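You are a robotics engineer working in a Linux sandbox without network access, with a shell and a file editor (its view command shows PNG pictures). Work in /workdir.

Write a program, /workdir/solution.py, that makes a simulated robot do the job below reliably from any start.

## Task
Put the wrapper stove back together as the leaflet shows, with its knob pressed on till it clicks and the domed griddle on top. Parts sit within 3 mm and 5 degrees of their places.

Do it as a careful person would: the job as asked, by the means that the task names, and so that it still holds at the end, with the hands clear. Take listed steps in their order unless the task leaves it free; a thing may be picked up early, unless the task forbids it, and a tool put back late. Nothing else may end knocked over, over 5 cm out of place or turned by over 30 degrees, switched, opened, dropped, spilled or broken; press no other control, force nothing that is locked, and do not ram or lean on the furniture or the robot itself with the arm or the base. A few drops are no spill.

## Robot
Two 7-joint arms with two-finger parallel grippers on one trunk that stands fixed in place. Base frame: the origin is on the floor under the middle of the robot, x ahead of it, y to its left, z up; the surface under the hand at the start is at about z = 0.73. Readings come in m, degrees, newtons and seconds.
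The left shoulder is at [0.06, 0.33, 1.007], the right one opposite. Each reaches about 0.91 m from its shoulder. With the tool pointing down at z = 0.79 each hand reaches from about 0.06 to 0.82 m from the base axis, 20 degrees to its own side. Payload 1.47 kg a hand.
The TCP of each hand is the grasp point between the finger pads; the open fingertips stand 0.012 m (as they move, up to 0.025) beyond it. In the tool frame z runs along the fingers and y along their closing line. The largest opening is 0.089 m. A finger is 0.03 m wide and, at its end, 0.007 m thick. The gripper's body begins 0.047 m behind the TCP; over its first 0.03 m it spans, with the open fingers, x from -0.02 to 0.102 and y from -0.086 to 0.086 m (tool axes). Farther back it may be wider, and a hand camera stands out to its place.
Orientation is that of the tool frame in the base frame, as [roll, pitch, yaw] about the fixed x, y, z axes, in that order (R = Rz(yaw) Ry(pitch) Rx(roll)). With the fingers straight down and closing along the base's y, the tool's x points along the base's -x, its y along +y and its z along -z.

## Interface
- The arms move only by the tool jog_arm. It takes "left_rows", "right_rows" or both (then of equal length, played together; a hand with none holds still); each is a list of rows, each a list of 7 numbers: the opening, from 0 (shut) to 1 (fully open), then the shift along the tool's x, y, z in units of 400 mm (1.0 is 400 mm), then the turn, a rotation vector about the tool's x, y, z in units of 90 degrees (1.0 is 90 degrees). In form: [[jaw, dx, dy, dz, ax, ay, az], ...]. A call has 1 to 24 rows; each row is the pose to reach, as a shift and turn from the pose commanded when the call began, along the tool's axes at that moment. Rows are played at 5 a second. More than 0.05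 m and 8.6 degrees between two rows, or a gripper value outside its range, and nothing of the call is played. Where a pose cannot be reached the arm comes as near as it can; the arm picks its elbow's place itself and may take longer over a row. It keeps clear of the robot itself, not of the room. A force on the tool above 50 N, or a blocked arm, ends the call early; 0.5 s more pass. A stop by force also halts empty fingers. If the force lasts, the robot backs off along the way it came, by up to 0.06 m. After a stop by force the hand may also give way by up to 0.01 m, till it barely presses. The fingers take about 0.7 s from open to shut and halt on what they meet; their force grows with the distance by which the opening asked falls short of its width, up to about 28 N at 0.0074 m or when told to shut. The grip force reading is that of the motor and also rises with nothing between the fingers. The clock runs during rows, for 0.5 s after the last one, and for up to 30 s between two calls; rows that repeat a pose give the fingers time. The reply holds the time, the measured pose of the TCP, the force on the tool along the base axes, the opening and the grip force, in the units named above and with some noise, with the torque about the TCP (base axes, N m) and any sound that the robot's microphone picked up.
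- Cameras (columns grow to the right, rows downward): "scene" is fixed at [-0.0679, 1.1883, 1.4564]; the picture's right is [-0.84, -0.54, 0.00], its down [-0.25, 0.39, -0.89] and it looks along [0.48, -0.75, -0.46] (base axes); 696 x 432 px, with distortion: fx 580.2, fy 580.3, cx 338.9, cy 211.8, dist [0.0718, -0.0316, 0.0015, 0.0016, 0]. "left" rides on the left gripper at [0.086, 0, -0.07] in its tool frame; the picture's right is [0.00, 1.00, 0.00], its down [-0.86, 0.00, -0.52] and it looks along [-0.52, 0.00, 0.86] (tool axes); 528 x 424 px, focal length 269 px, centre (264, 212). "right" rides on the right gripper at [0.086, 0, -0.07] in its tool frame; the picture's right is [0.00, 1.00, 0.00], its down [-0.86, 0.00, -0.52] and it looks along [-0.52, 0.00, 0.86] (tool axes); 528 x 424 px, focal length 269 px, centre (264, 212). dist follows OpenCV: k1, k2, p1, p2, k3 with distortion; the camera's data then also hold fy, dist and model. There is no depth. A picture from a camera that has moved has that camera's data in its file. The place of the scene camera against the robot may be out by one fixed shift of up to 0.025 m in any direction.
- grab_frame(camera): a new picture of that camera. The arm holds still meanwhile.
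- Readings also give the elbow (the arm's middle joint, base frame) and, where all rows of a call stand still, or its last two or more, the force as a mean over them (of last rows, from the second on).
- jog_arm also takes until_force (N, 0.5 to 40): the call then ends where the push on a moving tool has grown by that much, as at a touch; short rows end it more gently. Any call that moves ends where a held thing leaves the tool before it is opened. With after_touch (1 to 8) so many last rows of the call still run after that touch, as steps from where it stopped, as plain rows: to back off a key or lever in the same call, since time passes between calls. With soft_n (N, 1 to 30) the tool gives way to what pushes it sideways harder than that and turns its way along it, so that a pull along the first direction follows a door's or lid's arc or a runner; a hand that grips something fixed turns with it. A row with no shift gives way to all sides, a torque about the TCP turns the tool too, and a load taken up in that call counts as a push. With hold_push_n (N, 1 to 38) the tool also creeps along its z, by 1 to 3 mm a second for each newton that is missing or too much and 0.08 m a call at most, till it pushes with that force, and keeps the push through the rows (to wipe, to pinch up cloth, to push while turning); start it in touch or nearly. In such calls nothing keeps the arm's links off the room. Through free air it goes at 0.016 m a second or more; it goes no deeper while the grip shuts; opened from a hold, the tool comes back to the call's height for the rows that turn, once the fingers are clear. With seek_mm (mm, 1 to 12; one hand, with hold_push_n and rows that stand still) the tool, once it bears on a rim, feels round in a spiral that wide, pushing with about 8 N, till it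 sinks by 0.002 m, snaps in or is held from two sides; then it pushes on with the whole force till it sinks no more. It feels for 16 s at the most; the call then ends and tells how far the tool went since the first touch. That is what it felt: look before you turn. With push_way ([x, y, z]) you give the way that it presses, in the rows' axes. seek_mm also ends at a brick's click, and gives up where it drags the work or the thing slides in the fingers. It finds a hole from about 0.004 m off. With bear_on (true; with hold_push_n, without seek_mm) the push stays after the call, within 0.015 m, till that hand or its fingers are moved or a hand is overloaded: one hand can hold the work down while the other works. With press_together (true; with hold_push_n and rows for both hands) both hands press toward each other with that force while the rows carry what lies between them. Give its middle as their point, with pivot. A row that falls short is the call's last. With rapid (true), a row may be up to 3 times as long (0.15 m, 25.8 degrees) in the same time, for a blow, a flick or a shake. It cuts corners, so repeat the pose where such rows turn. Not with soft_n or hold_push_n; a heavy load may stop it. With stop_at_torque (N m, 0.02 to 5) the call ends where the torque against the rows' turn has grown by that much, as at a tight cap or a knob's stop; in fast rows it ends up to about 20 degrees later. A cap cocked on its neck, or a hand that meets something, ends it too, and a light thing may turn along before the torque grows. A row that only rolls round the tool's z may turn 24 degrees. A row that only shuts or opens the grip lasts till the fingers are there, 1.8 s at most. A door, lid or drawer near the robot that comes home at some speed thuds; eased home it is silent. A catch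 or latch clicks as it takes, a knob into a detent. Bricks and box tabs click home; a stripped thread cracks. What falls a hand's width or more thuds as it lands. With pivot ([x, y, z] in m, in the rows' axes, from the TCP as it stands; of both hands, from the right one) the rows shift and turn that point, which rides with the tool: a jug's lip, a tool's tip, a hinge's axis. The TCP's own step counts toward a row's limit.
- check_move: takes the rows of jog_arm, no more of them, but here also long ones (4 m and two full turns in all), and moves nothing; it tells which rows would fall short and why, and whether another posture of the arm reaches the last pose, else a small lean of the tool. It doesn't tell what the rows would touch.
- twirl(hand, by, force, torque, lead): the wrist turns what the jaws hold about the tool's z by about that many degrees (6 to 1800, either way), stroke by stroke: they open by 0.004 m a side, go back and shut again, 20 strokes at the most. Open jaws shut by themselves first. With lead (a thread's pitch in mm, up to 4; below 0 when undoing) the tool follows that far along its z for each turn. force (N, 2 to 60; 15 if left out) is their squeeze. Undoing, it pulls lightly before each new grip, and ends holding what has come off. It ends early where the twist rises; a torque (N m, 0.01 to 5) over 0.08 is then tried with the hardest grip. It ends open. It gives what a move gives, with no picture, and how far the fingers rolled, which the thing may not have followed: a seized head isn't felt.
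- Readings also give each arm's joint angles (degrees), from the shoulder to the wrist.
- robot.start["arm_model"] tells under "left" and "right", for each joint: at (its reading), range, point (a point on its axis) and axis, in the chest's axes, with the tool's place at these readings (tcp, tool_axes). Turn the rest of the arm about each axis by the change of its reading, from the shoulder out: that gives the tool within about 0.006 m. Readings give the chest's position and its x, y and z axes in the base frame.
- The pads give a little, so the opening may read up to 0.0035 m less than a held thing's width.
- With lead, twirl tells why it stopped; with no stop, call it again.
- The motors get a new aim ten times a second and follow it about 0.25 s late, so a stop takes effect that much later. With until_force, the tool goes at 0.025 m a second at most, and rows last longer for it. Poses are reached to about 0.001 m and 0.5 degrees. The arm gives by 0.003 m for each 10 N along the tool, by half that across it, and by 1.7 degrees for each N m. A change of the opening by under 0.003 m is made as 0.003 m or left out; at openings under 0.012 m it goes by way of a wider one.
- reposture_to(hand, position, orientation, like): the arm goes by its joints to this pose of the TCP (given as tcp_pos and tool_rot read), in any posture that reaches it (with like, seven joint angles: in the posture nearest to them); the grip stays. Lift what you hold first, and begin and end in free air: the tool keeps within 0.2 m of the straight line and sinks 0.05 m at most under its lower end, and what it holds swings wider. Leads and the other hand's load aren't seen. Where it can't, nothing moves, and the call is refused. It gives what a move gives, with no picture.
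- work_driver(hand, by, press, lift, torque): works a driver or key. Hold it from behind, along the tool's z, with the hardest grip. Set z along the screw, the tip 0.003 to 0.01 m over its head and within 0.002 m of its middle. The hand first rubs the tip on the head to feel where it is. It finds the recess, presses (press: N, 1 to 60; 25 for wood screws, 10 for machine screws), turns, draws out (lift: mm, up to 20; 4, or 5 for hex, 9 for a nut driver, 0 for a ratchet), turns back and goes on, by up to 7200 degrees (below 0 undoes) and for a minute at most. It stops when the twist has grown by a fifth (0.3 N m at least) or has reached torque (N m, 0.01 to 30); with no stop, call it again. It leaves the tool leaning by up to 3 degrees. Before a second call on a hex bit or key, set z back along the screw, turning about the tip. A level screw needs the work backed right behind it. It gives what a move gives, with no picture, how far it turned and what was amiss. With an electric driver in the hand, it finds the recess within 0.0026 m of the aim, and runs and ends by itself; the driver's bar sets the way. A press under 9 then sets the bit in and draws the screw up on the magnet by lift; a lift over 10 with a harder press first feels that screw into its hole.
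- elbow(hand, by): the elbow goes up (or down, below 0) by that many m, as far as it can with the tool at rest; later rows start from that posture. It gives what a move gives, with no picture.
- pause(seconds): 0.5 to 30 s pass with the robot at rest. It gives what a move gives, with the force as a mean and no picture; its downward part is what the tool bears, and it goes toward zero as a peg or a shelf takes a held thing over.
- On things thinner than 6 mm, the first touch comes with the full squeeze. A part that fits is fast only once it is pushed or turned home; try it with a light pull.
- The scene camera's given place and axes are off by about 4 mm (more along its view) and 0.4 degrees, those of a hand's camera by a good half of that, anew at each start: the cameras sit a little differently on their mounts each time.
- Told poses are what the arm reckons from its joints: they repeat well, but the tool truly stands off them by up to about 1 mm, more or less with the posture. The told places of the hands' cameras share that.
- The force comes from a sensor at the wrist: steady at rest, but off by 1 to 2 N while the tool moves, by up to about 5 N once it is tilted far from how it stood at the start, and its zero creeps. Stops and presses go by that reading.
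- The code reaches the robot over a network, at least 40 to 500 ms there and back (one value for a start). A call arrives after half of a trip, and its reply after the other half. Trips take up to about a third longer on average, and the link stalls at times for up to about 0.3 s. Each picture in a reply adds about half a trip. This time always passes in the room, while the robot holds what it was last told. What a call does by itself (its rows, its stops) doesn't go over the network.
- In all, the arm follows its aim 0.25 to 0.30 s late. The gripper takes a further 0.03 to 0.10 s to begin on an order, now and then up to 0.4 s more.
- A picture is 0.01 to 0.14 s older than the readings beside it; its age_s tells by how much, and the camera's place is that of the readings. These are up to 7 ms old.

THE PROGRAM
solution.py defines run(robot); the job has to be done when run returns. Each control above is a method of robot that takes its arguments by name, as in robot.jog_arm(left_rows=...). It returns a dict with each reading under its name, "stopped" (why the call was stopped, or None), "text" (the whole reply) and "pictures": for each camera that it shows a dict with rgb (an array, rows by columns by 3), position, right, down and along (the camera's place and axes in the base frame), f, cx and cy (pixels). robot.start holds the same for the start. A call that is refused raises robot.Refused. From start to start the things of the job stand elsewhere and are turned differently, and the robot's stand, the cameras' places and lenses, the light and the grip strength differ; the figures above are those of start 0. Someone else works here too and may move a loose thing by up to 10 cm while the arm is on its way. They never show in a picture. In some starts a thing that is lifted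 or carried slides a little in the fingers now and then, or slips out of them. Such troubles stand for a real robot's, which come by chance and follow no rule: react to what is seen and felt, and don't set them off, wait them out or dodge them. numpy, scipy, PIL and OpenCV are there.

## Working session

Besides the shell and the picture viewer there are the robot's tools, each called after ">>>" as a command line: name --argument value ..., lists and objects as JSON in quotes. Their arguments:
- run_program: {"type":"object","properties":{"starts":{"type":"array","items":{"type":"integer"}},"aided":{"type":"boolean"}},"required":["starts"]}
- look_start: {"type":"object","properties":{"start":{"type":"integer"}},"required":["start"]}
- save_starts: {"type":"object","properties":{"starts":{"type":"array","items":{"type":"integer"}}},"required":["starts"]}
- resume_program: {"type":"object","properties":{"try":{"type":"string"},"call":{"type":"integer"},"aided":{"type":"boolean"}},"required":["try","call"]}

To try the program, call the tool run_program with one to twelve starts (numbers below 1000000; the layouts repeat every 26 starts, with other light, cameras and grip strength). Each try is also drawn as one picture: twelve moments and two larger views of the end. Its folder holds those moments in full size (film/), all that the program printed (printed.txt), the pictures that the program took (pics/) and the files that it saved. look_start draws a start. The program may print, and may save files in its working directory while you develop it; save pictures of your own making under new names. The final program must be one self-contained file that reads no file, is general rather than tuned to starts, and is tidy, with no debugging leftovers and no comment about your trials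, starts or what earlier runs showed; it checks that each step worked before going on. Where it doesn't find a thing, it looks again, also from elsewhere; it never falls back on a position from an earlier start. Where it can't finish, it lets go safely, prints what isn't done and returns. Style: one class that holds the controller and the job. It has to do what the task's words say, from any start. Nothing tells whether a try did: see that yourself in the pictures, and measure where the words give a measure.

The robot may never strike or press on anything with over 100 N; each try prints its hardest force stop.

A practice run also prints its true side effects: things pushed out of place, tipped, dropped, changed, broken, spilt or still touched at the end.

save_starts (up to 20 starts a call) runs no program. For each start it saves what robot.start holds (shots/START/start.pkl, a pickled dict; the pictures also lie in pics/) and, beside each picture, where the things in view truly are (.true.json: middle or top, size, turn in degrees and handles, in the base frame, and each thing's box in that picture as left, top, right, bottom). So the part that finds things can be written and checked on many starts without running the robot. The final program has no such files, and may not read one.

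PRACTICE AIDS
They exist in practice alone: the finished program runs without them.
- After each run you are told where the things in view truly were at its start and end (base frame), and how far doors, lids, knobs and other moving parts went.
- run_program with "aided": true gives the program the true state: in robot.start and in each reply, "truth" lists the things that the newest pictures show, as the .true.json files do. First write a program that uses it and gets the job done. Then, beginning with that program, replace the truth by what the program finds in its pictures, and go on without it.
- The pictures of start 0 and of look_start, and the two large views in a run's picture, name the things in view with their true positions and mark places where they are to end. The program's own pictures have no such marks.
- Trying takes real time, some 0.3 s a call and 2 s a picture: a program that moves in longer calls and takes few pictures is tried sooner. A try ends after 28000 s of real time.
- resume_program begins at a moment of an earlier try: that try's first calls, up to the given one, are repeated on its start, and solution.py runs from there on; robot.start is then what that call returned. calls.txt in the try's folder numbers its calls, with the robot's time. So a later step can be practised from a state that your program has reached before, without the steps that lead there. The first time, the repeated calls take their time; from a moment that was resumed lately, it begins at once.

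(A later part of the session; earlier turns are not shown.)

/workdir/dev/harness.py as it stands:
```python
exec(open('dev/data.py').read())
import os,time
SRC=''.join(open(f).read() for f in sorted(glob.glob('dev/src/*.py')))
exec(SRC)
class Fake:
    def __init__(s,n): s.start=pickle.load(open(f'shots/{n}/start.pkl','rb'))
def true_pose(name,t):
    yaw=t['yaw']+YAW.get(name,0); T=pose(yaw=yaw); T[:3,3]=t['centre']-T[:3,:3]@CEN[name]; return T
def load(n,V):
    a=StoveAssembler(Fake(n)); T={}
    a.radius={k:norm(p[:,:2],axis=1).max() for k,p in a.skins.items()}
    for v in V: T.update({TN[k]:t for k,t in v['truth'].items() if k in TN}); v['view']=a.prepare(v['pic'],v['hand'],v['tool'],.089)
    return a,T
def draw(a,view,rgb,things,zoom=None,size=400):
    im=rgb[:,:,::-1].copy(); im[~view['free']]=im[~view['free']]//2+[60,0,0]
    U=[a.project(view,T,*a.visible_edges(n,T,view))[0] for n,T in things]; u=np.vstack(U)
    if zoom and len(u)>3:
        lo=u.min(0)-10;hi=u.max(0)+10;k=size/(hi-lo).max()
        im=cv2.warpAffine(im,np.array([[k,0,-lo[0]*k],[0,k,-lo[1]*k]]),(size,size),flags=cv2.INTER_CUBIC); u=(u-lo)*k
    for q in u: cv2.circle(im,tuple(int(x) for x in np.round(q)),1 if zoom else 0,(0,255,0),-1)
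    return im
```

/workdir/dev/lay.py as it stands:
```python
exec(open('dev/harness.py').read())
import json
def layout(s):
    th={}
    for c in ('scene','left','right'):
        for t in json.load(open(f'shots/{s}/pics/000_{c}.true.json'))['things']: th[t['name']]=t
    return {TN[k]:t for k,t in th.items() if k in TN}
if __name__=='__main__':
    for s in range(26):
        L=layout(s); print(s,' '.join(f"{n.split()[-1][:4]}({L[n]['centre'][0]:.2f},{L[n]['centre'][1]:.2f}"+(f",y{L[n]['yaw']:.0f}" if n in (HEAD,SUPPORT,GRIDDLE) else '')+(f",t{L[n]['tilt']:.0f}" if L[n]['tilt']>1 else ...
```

```bash
cd /workdir && cat dev/src/d_see.py
```

```text
    def take(self, hand):
        picture = self.robot.grab_frame(camera=hand)['pictures'][hand]
        return self.prepare(picture, hand, self.tool(hand), self.state[hand + '_grip_width'])

    def prepare(self, picture, hand, tool, opening):
        """A picture with what the matching needs: the part free of fingers, colours and edge directions."""
        rgb = cv2.GaussianBlur(picture['rgb'].astype(np.float32), (0, 0), 0.6)
        view = dict(hand=hand, tool=tool, rgb=rgb, f=picture['f'], light=255 * (rgb / 255) ** 1.5,
                    centre=np.array([picture['cx'], picture['cy']]) - 0.5)
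        free = np.zeros(rgb.shape[:2], np.uint8)
        free[1:-20, 1:-1] = 1
        for box in hand_boxes(opening)[:7]:
            points = placed(inv(self.mount[hand]), np.array(list(product(*box.T))))
            cv2.fillConvexPoly(free, cv2.convexHull(self.pixels(view, points).astype(np.int32)), 0)
        view['free'] = cv2.erode(free, np.ones((7, 7), np.uint8)) > 0
        white = np.percentile(rgb[view['free']], 85, axis=0).astype(np.float32)
        view['hsv'] = cv2.cvtColor(rgb / white, cv2.COLOR_RGB2HSV)
        view['hsv'][..., 0] = (view['hsv'][..., 0] + 30) % 360 - 30
        view['fine'] = self.edge_flow(rgb)
        view['coarse'] = cv2.GaussianBlur(view['fine'], (0, 0), 1.6)
        return view

    @staticmethod
    def edge_flow(rgb):
        """The direction of the edge at each pixel as a doubled angle's cosine and sine; short where it is faint."""
        gx, gy = (cv2.Sobel(rgb, cv2.CV_32F, k, 1 - k) / 8 for k in (1, 0))
        energy = (gx ** 2 + gy ** 2).sum(2) + (2 + 0.02 * rgb.mean(2)) ** 2
        return np.dstack([(gx ** 2 - gy ** 2).sum(2), 2 * (gx * gy).sum(2)]) / energy[..., None]

    def camera(self, view):
        return view['tool'] @ self.mount[view['hand']]

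    @staticmethod
    def pixels(view, points):
        """Where points, given in the camera's frame, lie in the picture."""
        return (points[..., :2] / points[..., 2:].clip(0.005) * view['f'] + view['centre']).clip(-3000, 3000)

    @staticmethod
    def lookup(image, uv):
        column, row = np.moveaxis(np.round(uv).astype(int), -1, 0)
        return image[row.clip(0, image.shape[0] - 1), column.clip(0, image.shape[1] - 1)]

    def project(self, view, poses, points, tangents):
        """Pixels of a thing's edge points at the pose(s), and the edges' normals in the picture."""
        to_camera = inv(self.camera(view)) @ poses
        uv = self.pixels(view, placed(to_camera, points))
        along = unit(self.pixels(view, placed(to_camera, points + 1e-4 * tangents)) - uv)
        return uv, along[..., ::-1] * [-1, 1]

    def in_sight(self, name, T, view, points):
        """Which points of a thing are in the picture and hidden neither by itself nor by other things."""
        eye, world = self.camera(view)[:3, 3], placed(T, points)
        seen = self.lookup(view['free'], self.pixels(view, placed(inv(self.camera(view)), world)))
        for other, at in {**self.where, name: T}.items():
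            near = norm(at[:2, 3] - T[:2, 3]) < self.radius[other] + self.radius[name] + 0.05
            if other == name or (near and other in LOOKS and name != FINGERS):
                seen[seen] = ~hidden(MODELS[other], placed(inv(at), world[seen]), placed(inv(at), eye[None])[0])
        return seen

    def visible_edges(self, name, T, view):
        sharp, points, tangents = edges(MODELS[name], (inv(T) @ self.camera(view))[:3, 3])
        seen = self.in_sight(name, T, view, sharp)
        return points[seen], tangents[seen]

    def agreement(self, view, level, uv, normal):
        """How well the picture's edges run along the model's at each point, from -1 to 1."""
        flow, nx, ny = self.lookup(view[level], uv), normal[..., 0], normal[..., 1]
        return (flow[..., 0] * (nx ** 2 - ny ** 2) + flow[..., 1] * 2 * nx * ny) * self.lookup(view['free'], uv)

    def edge_score(self, name, T, views):
        values = [self.agreement(view, 'fine', *self.project(view, T, *self.visible_edges(name, T, view)))
                  for view in views]
        return np.concatenate(values).sum() / (sum(map(len, values)) + 8)

    def colour_match(self, name, view, uv):
        low, high = np.array(LOOKS[name][2:]).T
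        hsv = self.lookup(view['hsv'], uv)
        return ((hsv >= low) & (hsv <= high)).all(-1) & self.lookup(view['free'], uv)

    def colour_score(self, name, T, views):
        """The share of a thing's visible surface that has its colour."""
        points = self.skins[name][::max(1, len(self.skins[name]) // 600)]
        points = points + 0.3 * MM * unit(points - points.mean(0))
        matches = [self.colour_match(name, view, self.pixels(view, placed(
            inv(self.camera(view)) @ T, points[self.in_sight(name, T, view, points)]))) for view in views]
        return np.concatenate(matches).sum() / (sum(map(len, matches)) + 2)

    def edge_offsets(self, name, T, view, scale):
        """For each edge point: how its pixel moves with the pose, the way to the picture's edge, a weight."""
        points, tangents = self.visible_edges(name, T, view)
        if len(points) < 4:
            return np.zeros((0, 6)), np.zeros(0), np.zeros(0)
        uv, normal = self.project(view, T, points, tangents)
        across = np.arange(-int(3 * scale) - 1, int(3 * scale) + 1.1, 0.5)
        spots = uv[:, None] + normal[:, None] * across[:, None]
        along = normal[:, None, ::-1] * [-1, 1]
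        profile = sum(cv2.remap(view['light'], (spots + k * along).astype(np.float32), None, cv2.INTER_CUBIC,
                                borderMode=cv2.BORDER_REPLICATE) for k in (-1, 0, 1)) / 3
        slope = np.sqrt(((profile[:, 2:] - profile[:, :-2]) ** 2).mean(-1))
        before, here, after = slope[:, :-2], slope[:, 1:-1], slope[:, 2:]
        strength = np.where((here > before) & (here >= after) & (here > 2.5), here, 0)
        offset = across[2:-2] + (0.25 * (before - after) / np.minimum(before - 2 * here + after, -1e-6)).clip(-1, 1)
        best = np.arange(len(uv)), (np.sqrt(strength) * np.exp(-0.5 * (offset / scale) ** 2)).argmax(1)
        nudged = inv(self.camera(view)) @ T @ twist(1e-5 * np.eye(6))
        motion = dot(self.pixels(view, placed(nudged, points)) - uv, normal).T / 1e-5
        return motion, offset[best], np.sqrt(np.minimum(strength[best] / 15, 1)) * min(1, 150 / len(uv))

    def refine(self, name, T, views, deviation, prior=None, scales=(3, 2, 1.4, 1, 1)):
        """Draws a pose onto the pictures' edges, held to `prior` by `deviation`; also gives its information."""
        prior, stiffness = T if prior is None else prior, inv(deviation @ deviation.T)
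        for scale in scales:
            motion, offset, weight = map(np.concatenate, zip(*(self.edge_offsets(name, T, v, scale) for v in views)))
            step = np.zeros(6)
            for _ in range(6):
                weighted = motion.T * weight / (1 + ((offset - motion @ step) / (0.5 * scale)) ** 2)
                information = weighted @ motion + stiffness
                step = np.linalg.solve(information, weighted @ offset - stiffness @ untwist(inv(prior) @ T))
            T = T @ twist(step)
        return T, information

    def promise(self, name, guesses, views, eyes_only=False):
        """A rough edge score for each of many poses that lie near the first."""
        total, count = np.zeros(len(guesses)), 8
        for view in views:
            points, tangents = self.visible_edges(name, guesses[0], view)
            chosen = np.arange(0, len(points), len(points) // 120 + 1)
            if eyes_only:
                chosen = (norm(points[:, :2], axis=1) > self.foot[name] + 0.002) & (points[:, 2] < 0.012)
            uv, normal = self.project(view, guesses, points[chosen], tangents[chosen])
            total += self.agreement(view, 'coarse', uv, normal).sum(-1)
            count += uv.shape[1]
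        return total / count

    def best_fit(self, name, guesses, views, deviation, keep=4):
        """Refines the first guess and the most promising others; gives the best pose and its score."""
        promise = self.promise(name, guesses, views)
        marks = placed(guesses, self.radius[name] * np.r_[np.eye(3), np.zeros((1, 3))])
        chosen = [0]
        while len(chosen) <= keep:
            promise[norm(marks - marks[chosen[-1]], axis=-1).max(-1) < 0.003] = -np.inf
            chosen.append(promise.argmax())
        fits = [self.refine(name, guesses[k], views, deviation)[0] for k in dict.fromkeys(chosen)]
        scores = [self.edge_score(name, T, views) for T in fits]
        best = np.argmax(np.add(scores, 0.015 * (np.arange(len(fits)) == 0)))
        return fits[best], scores[best]

    def jostled(self, deviation, count=800):
        """Small random moves, the first of them none."""
        return twist(np.r_[np.zeros((1, 6)), self.random.normal(size=(count, 6))] @ deviation.T)

    def spot(self, name, views, middle, reach, level, count):
        """The places within `reach` (x, y) of `middle` that look most like the thing standing at `level`."""
        cell, height = 2 * MM, LOOKS[name][0] * MM
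        centred = [solid for solid in MODELS[name] if solid['round'] and not solid['frame'][:2, 3].any()]
        outline = np.vstack([solid['outline'] for solid in centred])
        radii = outline[(np.abs(outline[:, 1] - height) < 5.5 * MM) & (outline[:, 0] > 0), 0]
        size = int(radii.max() / cell) + 4
        u, v = np.meshgrid(*[np.arange(-size, size + 1) * cell] * 2)
        r, angle = np.hypot(u, v), np.arctan2(v, u)
        rims = np.exp(-(np.abs(r[..., None] - radii).min(-1) / (2 * MM)) ** 2)
        face = (r <= radii.max()) & (r >= outline[:, 0].min() - MM)
        x, y = np.meshgrid(*(np.arange(c - d - size * cell, c + d + size * cell, cell) for c, d in zip(middle, reach)))
        plane = np.dstack([x, y, np.full_like(x, level + height)])

        def gather(image, kernel, total):
            return cv2.filter2D(image.astype(np.float32), -1, kernel / total.sum(), borderType=cv2.BORDER_CONSTANT)

        likeness, seen = 0, 0.6
        for view in views:
            camera = self.camera(view)
            uv = self.pixels(view, placed(inv(camera), plane))
            weight = self.lookup(view['free'], uv) * (unit(camera[:3, 3] - plane)[..., 2] - 0.55).clip(0, 0.3) / 0.3
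            flow = self.edge_flow(cv2.remap(view['rgb'], uv.astype(np.float32), None, cv2.INTER_LINEAR))
            likeness += (gather(flow[..., 0] * weight, rims * np.cos(2 * angle), rims)
                         + gather(flow[..., 1] * weight, rims * np.sin(2 * angle), rims)
                         + 0.5 * gather(self.colour_match(name, view, uv) * weight, face, face))
            seen += gather(weight, rims, rims)
        likeness = (likeness / seen)[size:-size, size:-size]
        x, y = x[size:-size, size:-size], y[size:-size, size:-size]
        for other, T in self.where.items():
            if other != name and other in ORDER and abs(T[2, 3] - level) < 0.015 and level < BOARD_TOP + 0.015:
                likeness[np.hypot(x - T[0, 3], y - T[1, 3]) < 0.025] = -1
        places = []
        for _ in range(count):
            best = np.unravel_index(likeness.argmax(), x.shape)
            places.append(pose(x[best], y[best], level))
            likeness[np.hypot(x - x[best], y - y[best]) < 0.015] = -1
        return places

    def best_turn(self, name, place, views, eyes_only=False):
        """A thing turned about its axis to where it, or only its eyes, fit the pictures best."""
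        fans = np.array([[place @ pose(yaw=yaw + turn) for turn in (0, -15, -10, -5, 5, 10)]
                         for yaw in range(0, 360 // len(SYMMETRY[name]), 30)])
        promise = np.array([self.promise(name, fan, views, eyes_only) for fan in fans])
        return fans[np.unravel_index(promise.argmax(), promise.shape)]

    def settle(self, name, guess, views, keep):
        """The best pose of a thing near a guess, and its score. A pose in which it could rest is preferred."""
        small = self.radius[name] < 0.045
        lean = 0.3 if name == STOVE else min(12, 0.35 / self.radius[name])
        turn = 0.01 if SYMMETRY[name] is ANY_TURN else 3
        heart, freedom = pose(z=LOOKS[name][0] * MM), spread(6, 6, 1.5 * lean, 2 * turn)
        free, score = self.best_fit(name, guess @ self.jostled(spread(2.5, 3, lean, turn, heart)), views, freedom, keep)
        if name in EYED:
            free, score = self.best_fit(name, self.best_turn(name, free, views, True)[None], views, freedom, 0)
        mounted = name == STOVE or free[2, 3] > BOARD_TOP + 0.05
        best = (score - (0.15 if small else 0.08 if mounted else 0.04), free, score)
        middle = (free @ heart)[:3, 3]
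        sight = middle - self.camera(views[-1])[:3, 3]
        for bed in self.beds(name, pose(*middle, heading(free))):
            off = (bed @ heart)[:3, 3] - middle
            if abs(off[2]) < 0.015:
                guesses = pose(*(sight * off[2] / sight[2] - off)) @ bed @ self.jostled(spread(2, 0, 0, turn / 3), 200)
                T, score = self.best_fit(name, guesses, views, spread(6, 0.3, 0.1, 2 * turn), 2)
                best = max(best, (score, T, score), key=lambda option: option[0])
        return best[1:]

    def beds(self, name, T):
        """The poses near T in which a thing could rest.

        It may lie flat on its seat, on the board or on the table, or lean from the board's edge.
        """
        def flat(level):
            return pose(*T[:2, 3], level, heading(T))

        if name == STOVE:
            return [flat(BOARD_TOP)]
        seat, board, foot = self.seats(name)[0], self.where[FURNITURE], self.foot[name]
        if norm(seat[:2, 3] - T[:2, 3]) < 0.008:
            return [flat(seat[2, 3])]
        place = (inv(board) @ T)[:3, 3] - BOARD_MIDDLE
        side = (np.abs(place[:2]) - BOARD_HALF).argmax()
        beyond = abs(place[side]) - BOARD_HALF[side]
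        beds = [flat(BOARD_TOP)] * int(beyond < 0.005 + 0.03 * (name == GRIDDLE)) + [flat(TABLE_TOP)] * int(beyond > foot - 0.005)
        if -0.005 < beyond < foot + 0.003 and foot < 0.03:
            slope = np.arcsin((BOARD_TOP - TABLE_TOP) / (foot + np.clip(beyond, 0, foot)))
            hinge = np.cross([0, 0, 1], board[:3, side]) * np.sign(place[side])
            beds.append(twist([*T[:2, 3], TABLE_TOP + foot * np.sin(slope), *hinge * slope]) @ pose(yaw=heading(T)))
        return beds

    def convincing(self, name, T, views):
        return self.edge_score(name, T, views) > LOOKS[name][1] and self.colour_score(name, T, views) > 0.25

    def search(self, name, views, middle, reach, level=BOARD_TOP):
        """The pose of a thing that the pictures show in this area, or None."""
        best = (0.0, None)
        for place in self.spot(name, views, middle, reach, level, 3):
            near = sorted(views, key=lambda view: self.view_cost(view, place[:3, 3]))[:3]
            if SYMMETRY[name] is not ANY_TURN:
                place = self.best_turn(name, place, near)
            T, score = self.settle(name, place, near, 1)
            score += 0.3 * self.colour_score(name, T, near)
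            if score > best[0] and self.convincing(name, T, near):
                best = (score, T)
        return best[1]

    def view_cost(self, view, point):
        """Low for a picture that shows the point from near and steeply."""
        camera = self.camera(view)
        shown = self.lookup(view['free'], self.pixels(view, placed(inv(camera), point + circle(0.03, 0, 8))))
        return norm(camera[:3, 3] - point) ** 2 / (camera[2, 3] - point[2]) + (1 - shown.mean())

    def calibrate(self, hand, views):
        """Finds how a camera sits on its hand from the fingers and from the stove in several pictures."""
        mount, stove = self.mount[hand], self.where[STOVE]
        held = [dict(view, tool=np.eye(4), free=np.ones_like(view['free'])) for view in views]
        fingers, _ = self.best_fit(FINGERS, self.jostled(spread(1.8, 1.8, 0.2, 0.2)), held, spread(3, 3, 0.3, 0.3))
        sightings = [(None, *self.refine(FINGERS, fingers, held, spread(10, 10, 3, 3), scales=(1,)), 0.1)]
        for view in views:
            rough, score = self.best_fit(STOVE, stove @ self.jostled(spread(3, 3, 0.3, 0.5), 300), [view],
                                         spread(6, 6, 1, 1), 1)
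            if score > 0.35:
                sightings.append((view['tool'], *self.refine(STOVE, rough, [view], spread(10, 10, 3, 3), scales=(1,)), 0.5))
        weights = [np.linalg.cholesky(inv(inv(information) + spread(noise, noise, 0.1, 0.1) ** 2)).T
                   for _, _, information, noise in sightings]

        def misfit(x):
            true_stove, told = stove @ pose(x[0], x[1], 0, x[2]), mount @ twist(-x[3:]) @ inv(mount)
            errors = [weight @ untwist(inv(seen) @ (told if tool is None else tool @ told @ inv(tool) @ true_stove))
                      for (tool, seen, _, _), weight in zip(sightings, weights)]
            return np.r_[np.concatenate(errors), x[3:] / np.diag(spread(2, 2, 0.25, 0.25))]

        x = least_squares(misfit, np.zeros(9), loss='soft_l1', x_scale=MM).x
        self.mount[hand] = mount @ twist(x[3:])
        self.where[STOVE] = self.where[FURNITURE] = stove @ pose(x[0], x[1], 0, x[2])
```

```bash
cd /workdir && cat dev/src/e_plan.py dev/src/f_look.py
```

```text
    # ------------------------------------------------------------------------------ planning

    def seats(self, name, turns=None):
        """The poses that count as a part's place on the stove, or the place with other turns."""
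        x, y, z, yaw = SEATS[name]
        return np.array([self.where[STOVE] @ pose(x * MM, y * MM, z * MM, yaw + turn)
                         for turn in turns or SYMMETRY[name]])

    def stops(self, name):
        """Poses where a part can be put down to take it anew: free spots of the board, or the pan support."""
        if name == GRIDDLE:
            return self.seats(name, ANY_TURN)
        others = self.obstacles(name)[:, :2]
        spots = [self.where[FURNITURE] @ pose(x, side * y)
                 for x, y, side in product((-0.16, -0.09), (0.2, 0.26, 0.32), (-1, 1))]
        return np.array([spot @ pose(yaw=yaw) for spot in spots for yaw in range(0, 360, 30)
                         if norm(others - spot[:2, 3], axis=1).min() > self.radius[name] + 0.03
                         and self.floor(placed(spot, self.skins[name])).min() == BOARD_TOP]).reshape(-1, 4, 4)

    @staticmethod
    def grips(name):
        """The tool poses, in a part's frame, that hold it, and what speaks against each."""
        width, _, radius, height, overhang, bearings = GRIPS[name]
        grips, costs = [], []
        for bearing, side, pitch in product(bearings, (-90, 90), (0, -8, 8, -15, 15, -22, 22)):
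            shift = 0 if radius else 6 * np.sign(pitch)
            lift = (overhang - abs(shift)) * abs(np.sin(np.radians(pitch)))
            grips.append(pose(yaw=bearing) @ pose(radius * MM, 0, (height + lift) * MM) @ tool_down(side, pitch)
                         @ pose(-shift * MM, 0, -fingertip(width * MM)))
            eye_hidden = name == HEAD and grips[-1][0, 0] > 0.3
            costs.append((pitch / 15) ** 2 + 2 * eye_hidden)
        return np.array(grips), np.array(costs)

    @staticmethod
    def efforts(poses, grips):
        """How awkward it is to come down on poses with grips, by hand, pose and grip; and the wrist's roll there."""
        tools = poses[:, None] @ grips
        slant = 5 * np.abs(tools[..., 2, 1])
        return (np.array([strain(hand, tools) + strain(hand, pose(z=HOVER) @ tools) + slant for hand in HANDS]),
                np.array([arm_joints(hand, tools)[0][..., 6] for hand in HANDS]))

    def crowding(self, tool, opening, points, leeway=0.0):
        """How close a hand that comes down to a pose gets to the points; infinite if it may touch them or the floor."""
        boxes = hand_boxes(opening)
        tips = placed(tool, np.array([corner for box in boxes[:2] for corner in product(*box.T)]))
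        if (tips[:, 2] - self.floor(tips)).min() < -leeway:
            return np.inf
        points = points[norm(points[:, :2] - tool[:2, 3], axis=1) < 0.22]
        local = placed(inv(tool), np.vstack([points - [0, 0, rise] for rise in (0, 0.015, 0.03)]))
        local = local[((local > boxes.min((0, 1)) - 0.02) & (local < boxes.max((0, 1)) + 0.02)).all(1)]
        gap = min(norm(local - local.clip(*box), axis=1).min(initial=0.02) - 0.005 * (k > 3) for k, box in enumerate(boxes))
        return 0.006 / (gap + leeway) if gap + leeway > 0.002 else np.inf

    def above(self, name, goal):
        """The pose over a goal from which a part is lowered into it."""
        rise = self.sunk(self.relief(name), goal, self.skins[name])
        return pose(z=np.clip(rise, 0.02, 0.06)) @ goal

    def best_move(self, name, start, goals, onward, whim):
        """The cheapest way to carry a part to one of the goals: cost, hand, grip and goal; or None."""
        grips, costs = self.grips(name)
        (taking, first_roll), (leaving, last_roll) = self.efforts(start[None], grips), self.efforts(goals, grips)
        costs = (costs + whim * self.random.random(len(grips)) + taking + leaving + np.reshape(onward, (-1, 1))
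                 + np.abs(last_roll - first_roll) / 200)
        points, known, options = self.obstacles(name), {}, []
        for h, k, g in zip(*np.unravel_index(costs.argsort(axis=None)[:np.isfinite(costs).sum()], costs.shape)):
            cost = costs[h, k, g]
            for tool in (start @ grips[g], goals[k] @ grips[g]):
                key = (tool.round(3) + 0).tobytes()
                if key not in known and np.isfinite(cost):
                    known[key] = self.crowding(tool, GRIPS[name][1] * MM, points)
                cost += known.get(key, 0)
            if np.isfinite(cost):
                options.append((cost, HANDS[h], grips[g], goals[k]))
            if len(options) >= 150:
                break
        for cost, hand, grip, goal in sorted(options, key=lambda option: option[0])[:25]:
            if self.way(hand, pose(z=HOVER) @ start @ grip, self.above(name, goal) @ grip, name, grip):
                return cost, hand, grip, goal
        return None

    def prospects(self, name, places, detour=np.inf):
        """How awkward it would be to take a part on from places to its seat; a change of grip costs `detour`."""
        grips, costs = self.grips(name)
        seating = self.efforts(self.seats(name), grips)[0].min(1, keepdims=True)
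        return (self.efforts(places, grips)[0] + costs + np.minimum(seating, seating.min() + detour)).min((0, 2))

    def plan(self, name, start, whim=0):
        """The next move for a part: to its seat or, where no one grip serves for both ends, to a stop."""
        move = self.best_move(name, start, self.seats(name), 0, whim)
        stops = self.stops(name) if move is None else []
        if len(stops):
            move = self.best_move(name, start, stops, self.prospects(name, stops), whim)
        return move

    def plan_drag(self):
        """How to slide the griddle round by its handle till it can be carried: hand, grip and its path; or None."""
        start, points, options = self.where[GRIDDLE], self.obstacles(GRIDDLE), []
        pitches = np.tile([0, -15, 15, -30, 30], 2)
        grips = np.array([pose(0.126, 0, (9 + 15 * abs(np.sin(np.radians(pitch)))) * MM) @ tool_down(side, pitch)
                          @ pose(z=-fingertip(0.022)) for side, pitch in zip(np.repeat([0, 180], 5), pitches)])
        place = (inv(self.where[FURNITURE]) @ start)[:3, 3]
        spots = placed(self.where[FURNITURE], np.array([[-0.04, 0.3, 0], [-0.1, 0.37, 0]]) * [1, np.sign(place[1]), 1])
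        pulls = [np.zeros(2)] + [(spot - start[:3, 3])[:2] * share for spot in spots for share in (0.5, 1)
                                 if start[2, 3] > TABLE_TOP + 0.002]
        handle, nearby = self.skins[GRIDDLE][self.skins[GRIDDLE][:, 0] > 0.11][::7], cKDTree(points)
        room = min(0.02, nearby.query(placed(start, handle))[0].min() - 0.002)
        for turn, pull in product(range(-180, 181, 30), pulls):
            path = np.array([pose(*start[:2, 3] + pull * min(2 * share, 1), BOARD_TOP, heading(start) + turn * share)
                             for share in np.linspace(0, 1, 13)])
            if nearby.query(placed(path, handle))[0].min() > room:
                costs = (self.efforts(path, grips)[0].max(1) + (pitches / 25) ** 2 + abs(turn) / 60 + 8 * norm(pull)
                         + self.prospects(GRIDDLE, path[-1:], 3)[0])
                options += [(costs[h, g], HANDS[h], grips[g], path) for h, g in np.argwhere(np.isfinite(costs))]
        for _, hand, grip, path in sorted(options, key=lambda option: option[0])[:60]:
            if (all(np.isfinite(self.crowding(pose(z=0.004) @ T @ grip, 0.045, points)) for T in path[::2])
                    and self.plan(GRIDDLE, path[-1])):
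                return hand, grip, path
        return None

    # ------------------------------------------------------------------------------ looking

    def look_at(self, hand, point, distance, yaw):
        self.call_on(hand)
        self.travel(hand, self.viewpoint(hand, point, distance, yaw))
        return self.take(hand)

    def find_stove(self):
        """Looks over the table till the stove shows; gives that picture."""
        self.reposture('left', RESTING['left'])
        for x, y, yaw in ((0.50, -0.10, 0), (0.55, -0.02, -30), (0.55, -0.25, 40)):
            self.reposture('right', pose(x, y, 1.12) @ tool_down(yaw))
            view = self.take('right')
            stove = self.search(STOVE, [view], (0.6, 0), (0.25, 0.35))
            if stove is not None:
                self.where[STOVE] = self.where[FURNITURE] = pose(*stove[:2, 3], BOARD_TOP, heading(stove))
                return view
        raise RuntimeError('the stove is not to be seen')

    def survey(self, names, views=()):
        """Looks over the stove and the board with both hands and finds the parts in the pictures."""
        first, views = bool(views), list(views)
        for hand, side in (('left', 1), ('right', -1)):
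            for offset, distance, yaw in (((0, 0, 0.066), 0.28, 30), ((-0.05, 0.33, 0), 0.42, 70),
                                          ((-0.04, 0.22, 0), 0.42, -90), ((0, 0, 0.066), 0.28, -75)):
                point = placed(self.where[STOVE], np.array([offset]) * [1, side, 1])[0]
                views.append(self.look_at(hand, point, distance, yaw * side + (0 if first else self.random.uniform(-40, 40))))
            if first:
                self.calibrate(hand, [view for view in views if view['hand'] == hand])
        for name in sorted(names, key=self.radius.get, reverse=True):
            self.where.pop(name, None)
            self.seek(name, views, self.where[STOVE][:2, 3], (0.3, 0.65))

    def seek(self, name, views, middle, reach):
        """Searches the pictures for a part on the board and then on the stove; tells whether it was found."""
        T = self.search(name, views, middle, reach)
        for level in (0.069, 0.1, 0.132):
            if T is None:
                T = self.search(name, views, self.where[STOVE][:2, 3], (0.13, 0.13), BOARD_TOP + level)
        if T is not None:
            self.where[name] = T
        return T is not None

    def still_there(self, name, view):
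        """Tells whether a new picture shows a part where it was, and if so makes its pose more exact."""
        last = self.where[name]
        T, _ = self.settle(name, last, [view], 2)
        if not self.convincing(name, T, [view]) or (self.views[name] and self.apart(name, T, last, view) > 0.005):
            self.views[name] = []
            return False
        self.views[name] = self.views[name][-2:] + [view]
        self.where[name], _ = self.settle(name, T, self.views[name], 3)
        return True

    def apart(self, name, first, second, view):
        """How far two poses of a part lie apart across a camera's line of sight."""
        marks = [[0, 0, LOOKS[name][0] * MM]] + [[self.radius[name], 0, 0]] * (SYMMETRY[name] is not ANY_TURN)
        here, there = placed(first, np.array(marks)), placed(second, np.array(marks))
        return norm(np.cross(there - here, unit(here - self.camera(view)[:3, 3])), axis=1).max()

    def inspect(self, name):
        """Measures a part in two close pictures from different sides, searching for it if it has gone."""
        self.views[name] = []
        for _ in range(6):
            if name not in self.where:
                self.survey([part for part in ORDER[ORDER.index(name):]])
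                continue
            middle = placed(self.where[name], self.skins[name]).mean(0)
            hand = min(HANDS, key=lambda h: norm(middle - SHOULDER[h]) + 0.15 * self.parked(h))
            yaw = heading(self.tool(hand))
            if self.views[name]:
                roll = self.state[hand + '_joint angles'][6] * (1 if hand == 'left' else -1)
                yaw -= 90 * np.sign(roll)
            view = self.look_at(hand, middle, 0.17 + 0.8 * self.radius[name], yaw)
            if self.still_there(name, view):
                if len(self.views[name]) > 1:
                    return
            elif not self.seek(name, [view], middle[:2], (0.14, 0.14)):
                del self.where[name]
        raise RuntimeError(f'the {name} is not to be found')

    def stove_in(self, views):
        """The stove's pose as near pictures show it; it shares their small errors with the parts in them."""
        return self.refine(STOVE, self.where[STOVE], views, spread(1, 0.5, 0.1, 0.15), scales=(2, 1.4, 1, 1))[0]

    def follow_stove(self):
        """Looks at the stove anew; if it has been moved, the parts on it have gone along."""
        last, hand = self.where[STOVE], min(HANDS, key=self.parked)
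        view = self.look_at(hand, last[:3, 3] + [0, 0, 0.066], 0.3, heading(self.tool(hand)))
        if self.edge_score(STOVE, self.stove_in([view]), [view]) < LOOKS[STOVE][1]:
            stove = self.search(STOVE, [view], last[:2, 3], (0.14, 0.14))
            for name in [STOVE, *self.mounted] if stove is not None else ():
                self.where[name] = pose(*stove[:2, 3], BOARD_TOP, heading(stove)) @ inv(last) @ self.where[name]

    def seated(self, name):
        """Whether a part, as last measured, sits in its place."""
        errors = inv(self.stove_in(self.views[name]) @ inv(self.where[STOVE]) @ self.seats(name)) @ self.where[name]
        error = errors[np.abs(heading(errors)).argmin()]
        turned = SYMMETRY[name] is not ANY_TURN and abs(heading(error)) > 3
        return (norm(error[:2, 3]) < 0.0027 and abs(error[2, 3]) < 0.0027 and not turned
                and self.radius[name] * np.sin(np.radians(tilt(error))) < 0.003 and (name != KNOB or self.clicked))
```

```bash
cd /workdir && cat dev/src/g_job.py; cat dev/dbg.py; cat dev/build.sh dev/lg.sh dev/ed.py
```

```text
    # ------------------------------------------------------------------------------ handling

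    def lower(self, hand, goal, force, beyond=0.003):
        """Goes slowly down to a little beyond a tool pose or till it bears; gives how far above the pose it is."""
        self.glide(hand, [pose(z=-beyond) @ goal], 0.002, until_force=force)
        return self.tool(hand)[2, 3] - goal[2, 3]

    def rise(self, hand, height):
        self.move(hand, [pose(z=height) @ self.tool(hand)], 0.008)

    def holds(self, hand, width):
        return abs(self.state[hand + '_grip_width'] / MM - width) < 2.5

    def push(self, hand):
        return self.state[hand + '_contact_force'][2]

    def grasp(self, name, hand, grip, width, opening):
        """Comes down on a part, after a last look, and shuts the fingers on it."""
        self.call_on(hand)
        self.set_opening(hand, opening * MM)
        self.travel(hand, pose(z=HOVER) @ self.where[name] @ grip)
        last, view = self.where[name], self.take(hand)
        if not self.still_there(name, view):
            raise RuntimeError(f'the {name} has been moved')
        T, _ = self.refine(name, self.where[name], [view], spread(1.5, 0.2, 0.1, 0.5), scales=(1.4, 1))
        if SYMMETRY[name] is ANY_TURN:
            T = T @ pose(yaw=heading(last) - heading(T))
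        self.where[name] = T
        if np.isinf(self.crowding(T @ grip, opening * MM, self.obstacles(name), 0.002)):
            raise RuntimeError(f'the {name} needs another grip')
        self.move(hand, [pose(z=HOVER - 0.01) @ T @ grip], 0.01)
        self.glide(hand, [pose(z=0.012) @ T @ grip], 0.004, until_force=5)
        if self.state['stopped'] or self.lower(hand, T @ grip, 5, 0) > 0.0025:
            raise RuntimeError(f'the fingers met something on their way to the {name}')
        self.set_opening(hand, 0)
        if not self.holds(hand, width):
            raise RuntimeError(f'the fingers missed the {name}')

    def measure(self, name, hand, grip, doubt):
        """From one picture: the grip that the hand truly has on a part, and how the stove stands off its pose."""
        if not self.holds(hand, GRIPS[name][0]):
            raise RuntimeError(f'the {name} has slipped')
        view, stove = self.take(hand), self.where[STOVE]
        guesses = view['tool'] @ inv(grip) @ self.jostled(spread((3, 0.2), 3, (0.5, 5), 4, grip))
        self.where[name], score = self.best_fit(name, guesses, [view], spread((1, 0.3), 0.7, (0.5, doubt), 4, grip))
        if score < 0.8 * LOOKS[name][1]:
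            raise RuntimeError(f'the {name} is askew in the fingers')
        seen = self.stove_in([view])
        if len(self.visible_edges(STOVE, seen, view)[0]) > 60 and self.edge_score(STOVE, seen, [view]) < 0.25:
            raise RuntimeError('the stove has been moved')
        return inv(self.where[name]) @ view['tool'], seen @ inv(stove)

    def press(self, hand, seat):
        """Pushes the knob down in small steps till it clicks, then eases off; tells whether it is home."""
        self.lower(hand, pose(z=0.005) @ seat, 5, 0)
        step = pose(*np.linalg.solve(self.tool(hand)[:3, :3], [0, 0, -0.002]))
        for _ in range(16):
            if self.clicked or self.push(hand) > 32:
                break
            self.jog(hand, [step] * 2)
            self.clicked = 'snap' in self.state['text']
        self.clicked |= bool(self.push(hand) > 32 and self.tool(hand)[2, 3] < seat[2, 3] + 0.002)
        for _ in range(10):
            if self.push(hand) > 5:
                self.jog(hand, [inv(step)] * 2)
        return self.clicked

    def set_down(self, name, hand, aim, on_stove):
        """Lowers a held part to a tool pose; tells whether it got there without being caught on the way."""
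        if name == KNOB and on_stove:
            return self.press(hand, aim)
        return self.lower(hand, aim, 3) < (0.0035 if on_stove and name != GRIDDLE else 0.006)

    def release(self, hand, opening):
        self.set_opening(hand, opening * MM)
        self.held = None
        self.rise(hand, HOVER)

    def carry(self, name, hand, grip, goal):
        """Takes a part and puts it down at the goal, feeling round for the way in if it is caught."""
        width, opening = GRIPS[name][:2]
        self.grasp(name, hand, grip, width, opening)
        self.held = name, hand, grip, self.where[name]
        doubt = 0.7 + 0.15 * tilt(self.where[name])
        self.rise(hand, HOVER)
        up = self.above(name, goal) @ inv(goal)
        self.travel(hand, up @ goal @ grip, name, grip)
        for x, y, _ in np.r_[np.zeros((2, 3)), circle(1.5 * MM, 0, 4)]:
            for _ in range(3):
                grip, shift = self.measure(name, hand, grip, doubt)
                self.held = name, hand, grip, self.held[3]
                aim = pose(x, y) @ shift @ goal @ grip
                if np.isinf(strain(hand, aim) + self.crowding(aim, width * MM, self.obstacles(name), 0.002)):
                    raise RuntimeError(f'the {name} has slid too far in the fingers')
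                correction = untwist(inv(self.tool(hand)) @ up @ aim)
                self.move(hand, [up @ aim], 0.004)
                if norm(correction[:3]) < 0.005 and norm(correction[3:]) < np.radians(4):
                    break
            if self.set_down(name, hand, aim, goal[2, 3] > BOARD_TOP + 0.01):
                self.where[name] = goal
                return self.release(hand, opening)
            self.move(hand, [up @ aim], 0.004)
        raise RuntimeError(f'the {name} does not go in')

    def drag(self, hand, grip, path):
        """Draws the griddle along a path by its handle, its pan sliding."""
        self.grasp(GRIDDLE, hand, grip, 21.8, 45)
        self.move(hand, pose(z=0.004) @ path @ grip, 0.01)
        self.lower(hand, path[-1] @ grip, 3, 0)
        self.where[GRIDDLE] = path[-1]
        self.release(hand, 45)

    def let_go(self):
        """Puts back what is still held, opens the fingers and lifts the hands clear."""
        if self.held:
            (name, hand, grip, origin), self.held = self.held, None
            if self.state[hand + '_grip_width'] > 0.002:
                self.glide(hand, self.way(hand, self.tool(hand), self.above(name, origin) @ grip, name, grip) or [], 0.025)
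            if self.state[hand + '_grip_width'] > 0.002:
                height = (self.tool(hand) @ inv(grip))[2, 3] - TABLE_TOP
                self.lower(hand, pose(z=-height) @ self.tool(hand), 3)
            self.where[name] = self.tool(hand) @ inv(grip)
        for hand in HANDS:
            if not self.parked(hand):
                self.set_opening(hand, self.state[hand + '_grip_width'] + 0.016)
                self.glide(hand, [pose(z=HOVER) @ self.tool(hand)], 0.008)

    # ------------------------------------------------------------------------------ the job

    def advance(self, name, whim):
        """Makes the next move that brings a part nearer to its place."""
        move = self.plan(name, self.where[name], whim)
        if move:
            return self.carry(name, *move[1:])
        move = self.plan_drag() if name == GRIDDLE else None
        if move:
            return self.drag(*move)
        raise RuntimeError(f'the {name} lies where no hand can take it')

    def install(self, name):
        """Moves a part till it is seen to sit in its place, starting afresh whenever a step fails."""
        setbacks = 0
        for attempt in range(12):
            try:
                self.inspect(name)
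                if self.seated(name):
                    return
                if attempt:
                    self.follow_stove()
                self.advance(name, setbacks)
            except (RuntimeError, self.robot.Refused) as setback:
                setbacks += 1
                if setbacks > 6:
                    raise
                print(f'Starting afresh: {setback}.')
                self.let_go()
        raise RuntimeError(f'the {name} would not go into its place')

    def assemble(self):
        try:
            self.survey(ORDER, [self.find_stove()])
            for name in ORDER:
                self.install(name)
                self.mounted.append(name)
            print('The stove is put together.')
        except (RuntimeError, self.robot.Refused) as trouble:
            print(f'Giving up: {trouble}. Not in place: {", ".join(ORDER[len(self.mounted):])}.')
        try:
            self.let_go()
            for hand in HANDS:
                self.park(hand)
        except (RuntimeError, self.robot.Refused) as trouble:
            print(f'The hands could not be taken back: {trouble}.')


def run(robot):
    StoveAssembler(robot).assemble()


import pickle, time, traceback
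np.set_printoptions(precision=1, suppress=True, linewidth=200)
TN={'gas knob':'knob','drip dish':'drip dish','burner head':'burner head','brass flame ring':'brass ring','burner cap':'burner cap','red wind guard':'wind guard','pan support':'pan support','domed wrapper griddle':'griddle','stove body':'stove body'}
CEN={'knob':(0,0,.010),'drip dish':(0,0,.008),'burner head':(-.0075,0,.023),'brass ring':(0,0,.0055),'burner cap':(0,0,.008),'wind guard':(0,0,.018),'pan support':(0,0,.039),'griddle':(.0525,0,.014),'stove body':(-.010,0,.05)}
YAW={'burner head':90,'stove body':90,'pan support':0,'griddle':0}
class Spy:
    def __init__(s, r): s.r = r; s.start = r.start; s.Refused = r.Refused; s.n = 0; s.truth = {}; s.log = open('log.txt', 'w')
    def __getattr__(s, k):
        def f(**kw):
            s.n += 1; o = getattr(s.r, k)(**kw)
            if k == 'grab_frame': s.truth = {TN[t['name']]: t for t in o.get('truth', []) if t['name'] in TN}
            h = [l for l in o['text'].split('\n') if l.startswith('heard')]
            if h or o.get('stopped'): print('      call', s.n, (o.get('stopped') or '')[:150], h, file=s.log)
            return o
        return f
class Dbg(StoveAssembler):
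    def __init__(s, robot):
        super().__init__(Spy(robot)); s.rec = []; s.ev = []
    def P(s, *a): print(f"[{s.robot.n} t{s.state['t']:.0f} p{len(s.rec)-1}]", *a, file=s.robot.log, flush=True)
    def err(s, name, T):
        t = s.robot.truth.get(name)
        if t is None: return np.full(5, np.nan)
        e = (T[:3, :3] @ CEN[name] + T[:3, 3] - t['centre']) * 1e3; per = 180 if name == SUPPORT else 360
        return np.r_[e, tilt(T) - t['tilt'], (heading(T) - t['yaw'] - YAW[name] + per / 2) % per - per / 2 if name in YAW else 0]
    def prepare(s, picture, hand, tool, opening):
        v = super().prepare(picture, hand, tool, opening); v['id'] = len(s.rec); s.lastv = v
        s.rec.append(dict(pic={**picture, 'rgb': cv2.imencode('.png', picture['rgb'])[1]}, hand=hand, tool=tool, opening=opening, truth=dict(s.robot.truth), where=dict(s.where), mount=dict(s.mount), call=s.robot.n)); return v
    def survey(s, names, views=()):
        super().survey(names, views); s.P('survey', {n: s.where[n][:3, 3].round(3).tolist() if n in s.where else None for n in names}, 'stove', s.err(STOVE, s.where[STOVE]))
    def still_there(s, name, view):
        last = s.where[name]; ok = super().still_there(name, view); T = s.where[name]
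        s.ev.append(('see', name, view['id'], ok, last, T, [v['id'] for v in s.views[name]]))
        s.P('  see', name, view['hand'], ok, f'sc {s.edge_score(name, T, [view]):.2f} col {s.colour_score(name, T, [view]):.2f} tilt {tilt(T):.0f} z {T[2,3]*1e3:.1f} err', s.err(name, T)); return ok
    def seek(s, name, views, middle, reach):
        ok = super().seek(name, views, middle, reach)
        if len(views) < 3 or not ok: s.P('  seek', name, ok, s.err(name, s.where[name]) if ok else '')
        return ok
    def seated(s, name):
        ok = super().seated(name); e = inv(s.seats(name)[0]) @ s.where[name]; t = s.robot.truth.get(name)
        if norm(e[:3, 3]) < .05:
            tr = ''
            if t and STOVE in s.robot.truth:
                Z = pose(*np.add(s.robot.truth[STOVE]['centre'][:2], [.01, 0]), BOARD_TOP) @ inv(s.where[STOVE]) @ s.seats(name)[0]
                tr = ('TRUE off', -s.err(name, Z))
            s.P('  seated', name, ok, e[:3, 3] * 1e3, f'tilt {tilt(e):.1f} yaw {heading(e):.1f}', *tr)
        return ok
    def carry(s, name, hand, grip, goal):
        s.P('CARRY', name, hand, f'yaw {heading(s.where[name] @ grip):.0f}>{heading(goal @ grip):.0f} pitch {180 - tilt(grip):.0f}', (s.where[name][:3, 3] * 1e3).round(), '>', (goal[:3, 3] * 1e3).round()); super().carry(name, hand, grip, goal)
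    def drag(s, hand, grip, path):
        s.P('DRAG', hand, f'{heading(path[0]):.0f}>{heading(path[-1]):.0f}', (path[-1] - path[0])[:2, 3] * 1e3, f'pitch {180 - tilt(grip):.0f}'); super().drag(hand, grip, path)
    def follow_stove(s):
        last = s.where[STOVE]; super().follow_stove(); s.P('  follow', (s.where[STOVE] - last)[:2, 3] * 1e3, s.err(STOVE, s.where[STOVE]))
    def measure(s, name, hand, grip, doubt):
        try: g, shift = super().measure(name, hand, grip, doubt)
        except RuntimeError:
            s.ev.append(('held', name, len(s.rec) - 1, False, grip, None, None)); s.P('  held?', name, s.err(name, s.where[name])); raise
        d = untwist(inv(g) @ grip); T = s.where[name]; S = shift @ s.where[STOVE]
        s.ev.append(('held', name, len(s.rec) - 1, True, grip, T, S))
        s.P('  held', name, 'slide', d[:3] * 1e3, np.degrees(d[3:]), f'sc {s.edge_score(name, T, [s.lastv]):.2f}/{s.edge_score(STOVE, S, [s.lastv]):.2f} err', s.err(name, T), 'stove', s.err(STOVE, S), 'rel', (s.err(name, T) - s.err(STOVE, S))[:2]); return g, shift
    def lower(s, hand, goal, force, beyond=0.003):
        g = super().lower(hand, goal, force, beyond); s.P(f'  lower gap {g*1e3:.1f} xy', (s.tool(hand) - goal)[:2, 3] * 1e3, 'F', s.state[hand + '_contact_force'], 'w', s.state[hand + '_grip_width']); return g
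    def let_go(s):
        if s.robot.truth: s.final = dict(s.robot.truth)
        s.P('LETGO', traceback.format_exc().strip().split('\n')[-1]); super().let_go()
def run(robot):
    s = Dbg(robot)
    try: s.assemble()
    finally:
        s.P('END', time.process_time()); pickle.dump((s.rec, s.ev), open('rec.pkl', 'wb'))
def _press(s, hand, seat):
    j = s.jog; L = []
    def jog(h, m, **o):
        r = j(h, m, **o); L.append(f"{(s.tool(h) - seat)[2, 3] * 1e3:.1f}:{s.state[h + '_contact_force'][2]:.0f}" + '*' * ('snap' in s.state['text'])); return r
    s.jog = jog
    try: ok = StoveAssembler.press(s, hand, seat)
    finally: del s.jog
    s.P('  press', ok, ' '.join(L), s.state[hand + '_contact_force']); return ok
Dbg.press = _press
#!/bin/sh
cd /workdir
if [ "$1" = dbg ]; then cat dev/src/*.py dev/dbg.py > solution.py; else cat dev/src/*.py > solution.py; fi
python3 -m pyflakes solution.py 2>/dev/null | head; python3 -c "import ast;ast.parse(open('solution.py').read())"
#!/bin/sh
cd /workdir; cat runs/$1/log.txt | sed -e 's/the force on the tool changed by as much as was asked.*\[/touch [/' -e 's/  */ /g' -e 's/stopped in row/row/' | grep -v 'survey' | cut -c1-${2:-200}
import glob
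def sub(a,b,count=1):
    hits=[f for f in sorted(glob.glob('/workdir/dev/src/*.py')) if a in open(f).read()]
    assert len(hits)==1,(hits,a)
    s=open(hits[0]).read(); assert s.count(a)==count,(s.count(a),a); open(hits[0],'w').write(s.replace(a,b))
def method(name,text):
    import re
    hits=[f for f in sorted(glob.glob('/workdir/dev/src/*.py')) if f'    def {name}(' in open(f).read()]
    assert len(hits)==1,(hits,name)
    s=open(hits[0]).read(); i=s.index(f'    def {name}(')
    if s[:i].endswith('    @staticmethod\n'): i-=len('    @staticmethod\n')
    m=re.search(r'\n\n(    def |    @static|    # ---|\ndef )',s[i+10:]); j=i+10+m.start()+1 if m else len(s)
    open(hits[0],'w').write(s[:i]+text+s[j:] if text else s[:i]+s[j+1:])
```

```bash
cd /workdir && cat dev/rp.py dev/t9.py dev/t7.py; ls runs/017_start20 runs/017_start20/pics | head -30; du -sh runs; df -h /workdir | tail -1
```

```text
exec(open('dev/harness.py').read())
class Run:
    def __init__(s,d):
        s.rec,s.ev=pickle.load(open(f'runs/{d}/rec.pkl','rb')); s.a=StoveAssembler(Fake(0)); s.cache={}; s.d=d
    def view(s,i):
        r=s.rec[i]; a=s.a
        m=s.rec[max(i,10) if len(s.rec)>10 else -1]['mount']; a.mount=dict(m)
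        if i not in s.cache:
            if len(s.cache)>12: s.cache.pop(next(iter(s.cache)))
            s.cache[i]=a.prepare({**r['pic'],'rgb':s.rgb(i)},r['hand'],r['tool'],r['opening'])
        return s.cache[i]
    def rgb(s,i): return cv2.imdecode(s.rec[i]['pic']['rgb'],1)
    def at(s,i):
        v=s.view(i); s.a.where=dict(s.rec[i]['where']); return v
    def show(s,i,things=(),zoom=None,size=400):
        v=s.at(i)
        for n,T in things: s.a.where[n]=T
        return draw(s.a,v,s.rgb(i),things,zoom,size) if things else s.rgb(i)[:,:,::-1].copy()
def zoom(R,i,name,T=None,size=390,gam=.6,dots=True):
    v=R.at(i); T=true_pose(name,R.rec[i]['truth'][name]) if T is None else T; R.a.where[name]=T
    u=R.a.pixels(v,placed(inv(R.a.camera(v))@T,R.a.skins[name])).clip(0,[528,424]); lo=u.min(0)-6;hi=u.max(0)+6;k=size/(hi-lo).max()
    im=cv2.warpAffine(R.rgb(i)[:,:,::-1],np.array([[k,0,-lo[0]*k],[0,k,-lo[1]*k]]),(size,size),flags=cv2.INTER_CUBIC)
    im=(255*(im/255.)**gam).astype(np.uint8)
    if dots:
        for q in (R.a.project(v,T,*R.a.visible_edges(name,T,v))[0]-lo)*k: cv2.circle(im,tuple(int(x) for x in np.round(q)),1,(0,255,0),-1)
    return im
def slim(v): return {k:x for k,x in v.items() if k not in('rgb','hsv','fine','coarse')}
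exec(open('dev/rp.py').read())
names=[ORDER[int(c)] for c in sys.argv[1]]; rows={}
for d in sys.argv[2:] or ('015_start0','016_start1','016_start8','016_start11','016_start20'):
    R=Run(d); a=R.a
    for e in R.ev:
        if e[0]!='see' or e[1] not in names: continue
        name=e[1]; t=R.rec[e[2]]['truth'].get(name)
        if t is None: continue
        ids=e[6] or [e[2]]; V=[R.view(i) for i in ids]; R.at(e[2])
        if np.abs(err(name,e[4],t)[:2]).max()>12: continue
        t0=time.time(); T,sc=a.settle(name,e[4],V,3); x=err(name,T,t); s1=a.edge_score(name,T,V[-1:])
        ey=a.promise(name,T[None],V,True)[0] if name in EYED else 0
        rows.setdefault(name,[]).append([*x,s1,a.colour_score(name,T,V[-1:]),ey,time.time()-t0])
        if abs(x[:3]).max()>2.2 or abs(x[3:]).max()>2.5 or s1<LOOKS[name][1]+.03 or (name in EYED and ey<.2): print(d,e[2],name,len(V),'err',x,f'sc {s1:.2f} eye {ey:.2f} tilt',t['tilt'],flush=True)
np.set_printoptions(precision=2)
for n in rows: x=np.array(rows[n]); print(n,len(x),'med',np.median(x,0),'\n   rms',np.sqrt((x[:,:5]**2).mean(0)),'min',x[:,5:8].min(0))
exec(open('dev/lay.py').read().replace("__name__=='__main__'","0"))
import sys
rng=np.random.default_rng(1); moved=float(sys.argv[1]); which=[ORDER[int(c)] for c in sys.argv[2]]
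def desc(a,T,m):
    c,h,g,goal=m; p=T@g; q=goal@g
    return f"{h[0]} c{c:.1f} yaw{heading(p):.0f}>{heading(q):.0f} pitch{180-tilt(q):.0f} goal{goal[:3,3].round(2)}"
for s in (range(26) if len(sys.argv)<4 else map(int,sys.argv[3].split(','))):
    L=layout(s); a=StoveAssembler(Fake(s))
    c=L[STOVE]['centre'] if STOVE in L else [.678,-.113,0]
    a.where[STOVE]=a.where[FURNITURE]=pose(c[0]+.01,c[1],BOARD_TOP)
    for n in ORDER:
        T=true_pose(n,L[n]); T[2,3]=BOARD_TOP; a.where[n]=T
    out=[]
    for n in ORDER:
        if n in which:
            if moved:
                O=a.obstacles(n)
                for _ in range(200):
                    ang=rng.uniform(0,7); T=pose(*rng.uniform(.03,moved)*np.array([np.cos(ang),np.sin(ang)]))@a.where[n]
                    P=placed(T,a.skins[n][::7])
                    from scipy.spatial import cKDTree
                    if a.floor(T[None,:3,3])[0]==BOARD_TOP and cKDTree(O[:,:2]).query(P[:,:2])[0].min()>.008: a.where[n]=T; break
            t0=time.time(); txt=[]
            for k in range(5):
                T=a.where[n]; m=a.plan(n,T)
                if m is None and n==GRIDDLE:
                    w=a.plan_drag()
                    if w: a.where[n]=w[2][-1]; txt.append(f'DRAG {w[0][0]} {heading(inv(T)@w[2][-1]):.0f} {norm((w[2][-1]-T)[:2,3])*1e3:.0f}mm pitch{180-tilt(w[1]):.0f}'); continue
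                if m is None: txt.append(f'NONE!!!! {T[:2,3]} {heading(T):.0f} S{a.where[STOVE][:2,3]}'); break
                txt.append(desc(a,T,m)); a.where[n]=m[3]
                if min(norm(m[3]-Z) for Z in a.seats(n))<1e-6: break
            if any('NONE' in x for x in txt) or len(txt)>3 or (len(txt)>1 and n!=GRIDDLE) or time.time()-t0>15 or os.environ.get('V'): print(s,n,f'{time.time()-t0:.1f}s',' | '.join(txt),flush=True)
        a.where[n]=a.seats(n)[0]
runs/017_start20:
calls.txt
film
film.png
log.txt
pics
printed.txt
rec.pkl
solution.py

runs/017_start20/pics:
000_left.json
000_left.png
000_right.json
000_right.png
000_scene.json
000_scene.png
003_right.json
003_right.png
010_left.json
010_left.png
012_left.json
012_left.png
016_left.json
016_left.png
019_left.json
019_left.png
027_right.json
027_right.png
030_right.json
1.2G	runs
/dev/vda        252G  2.7G   79G   4% /
```

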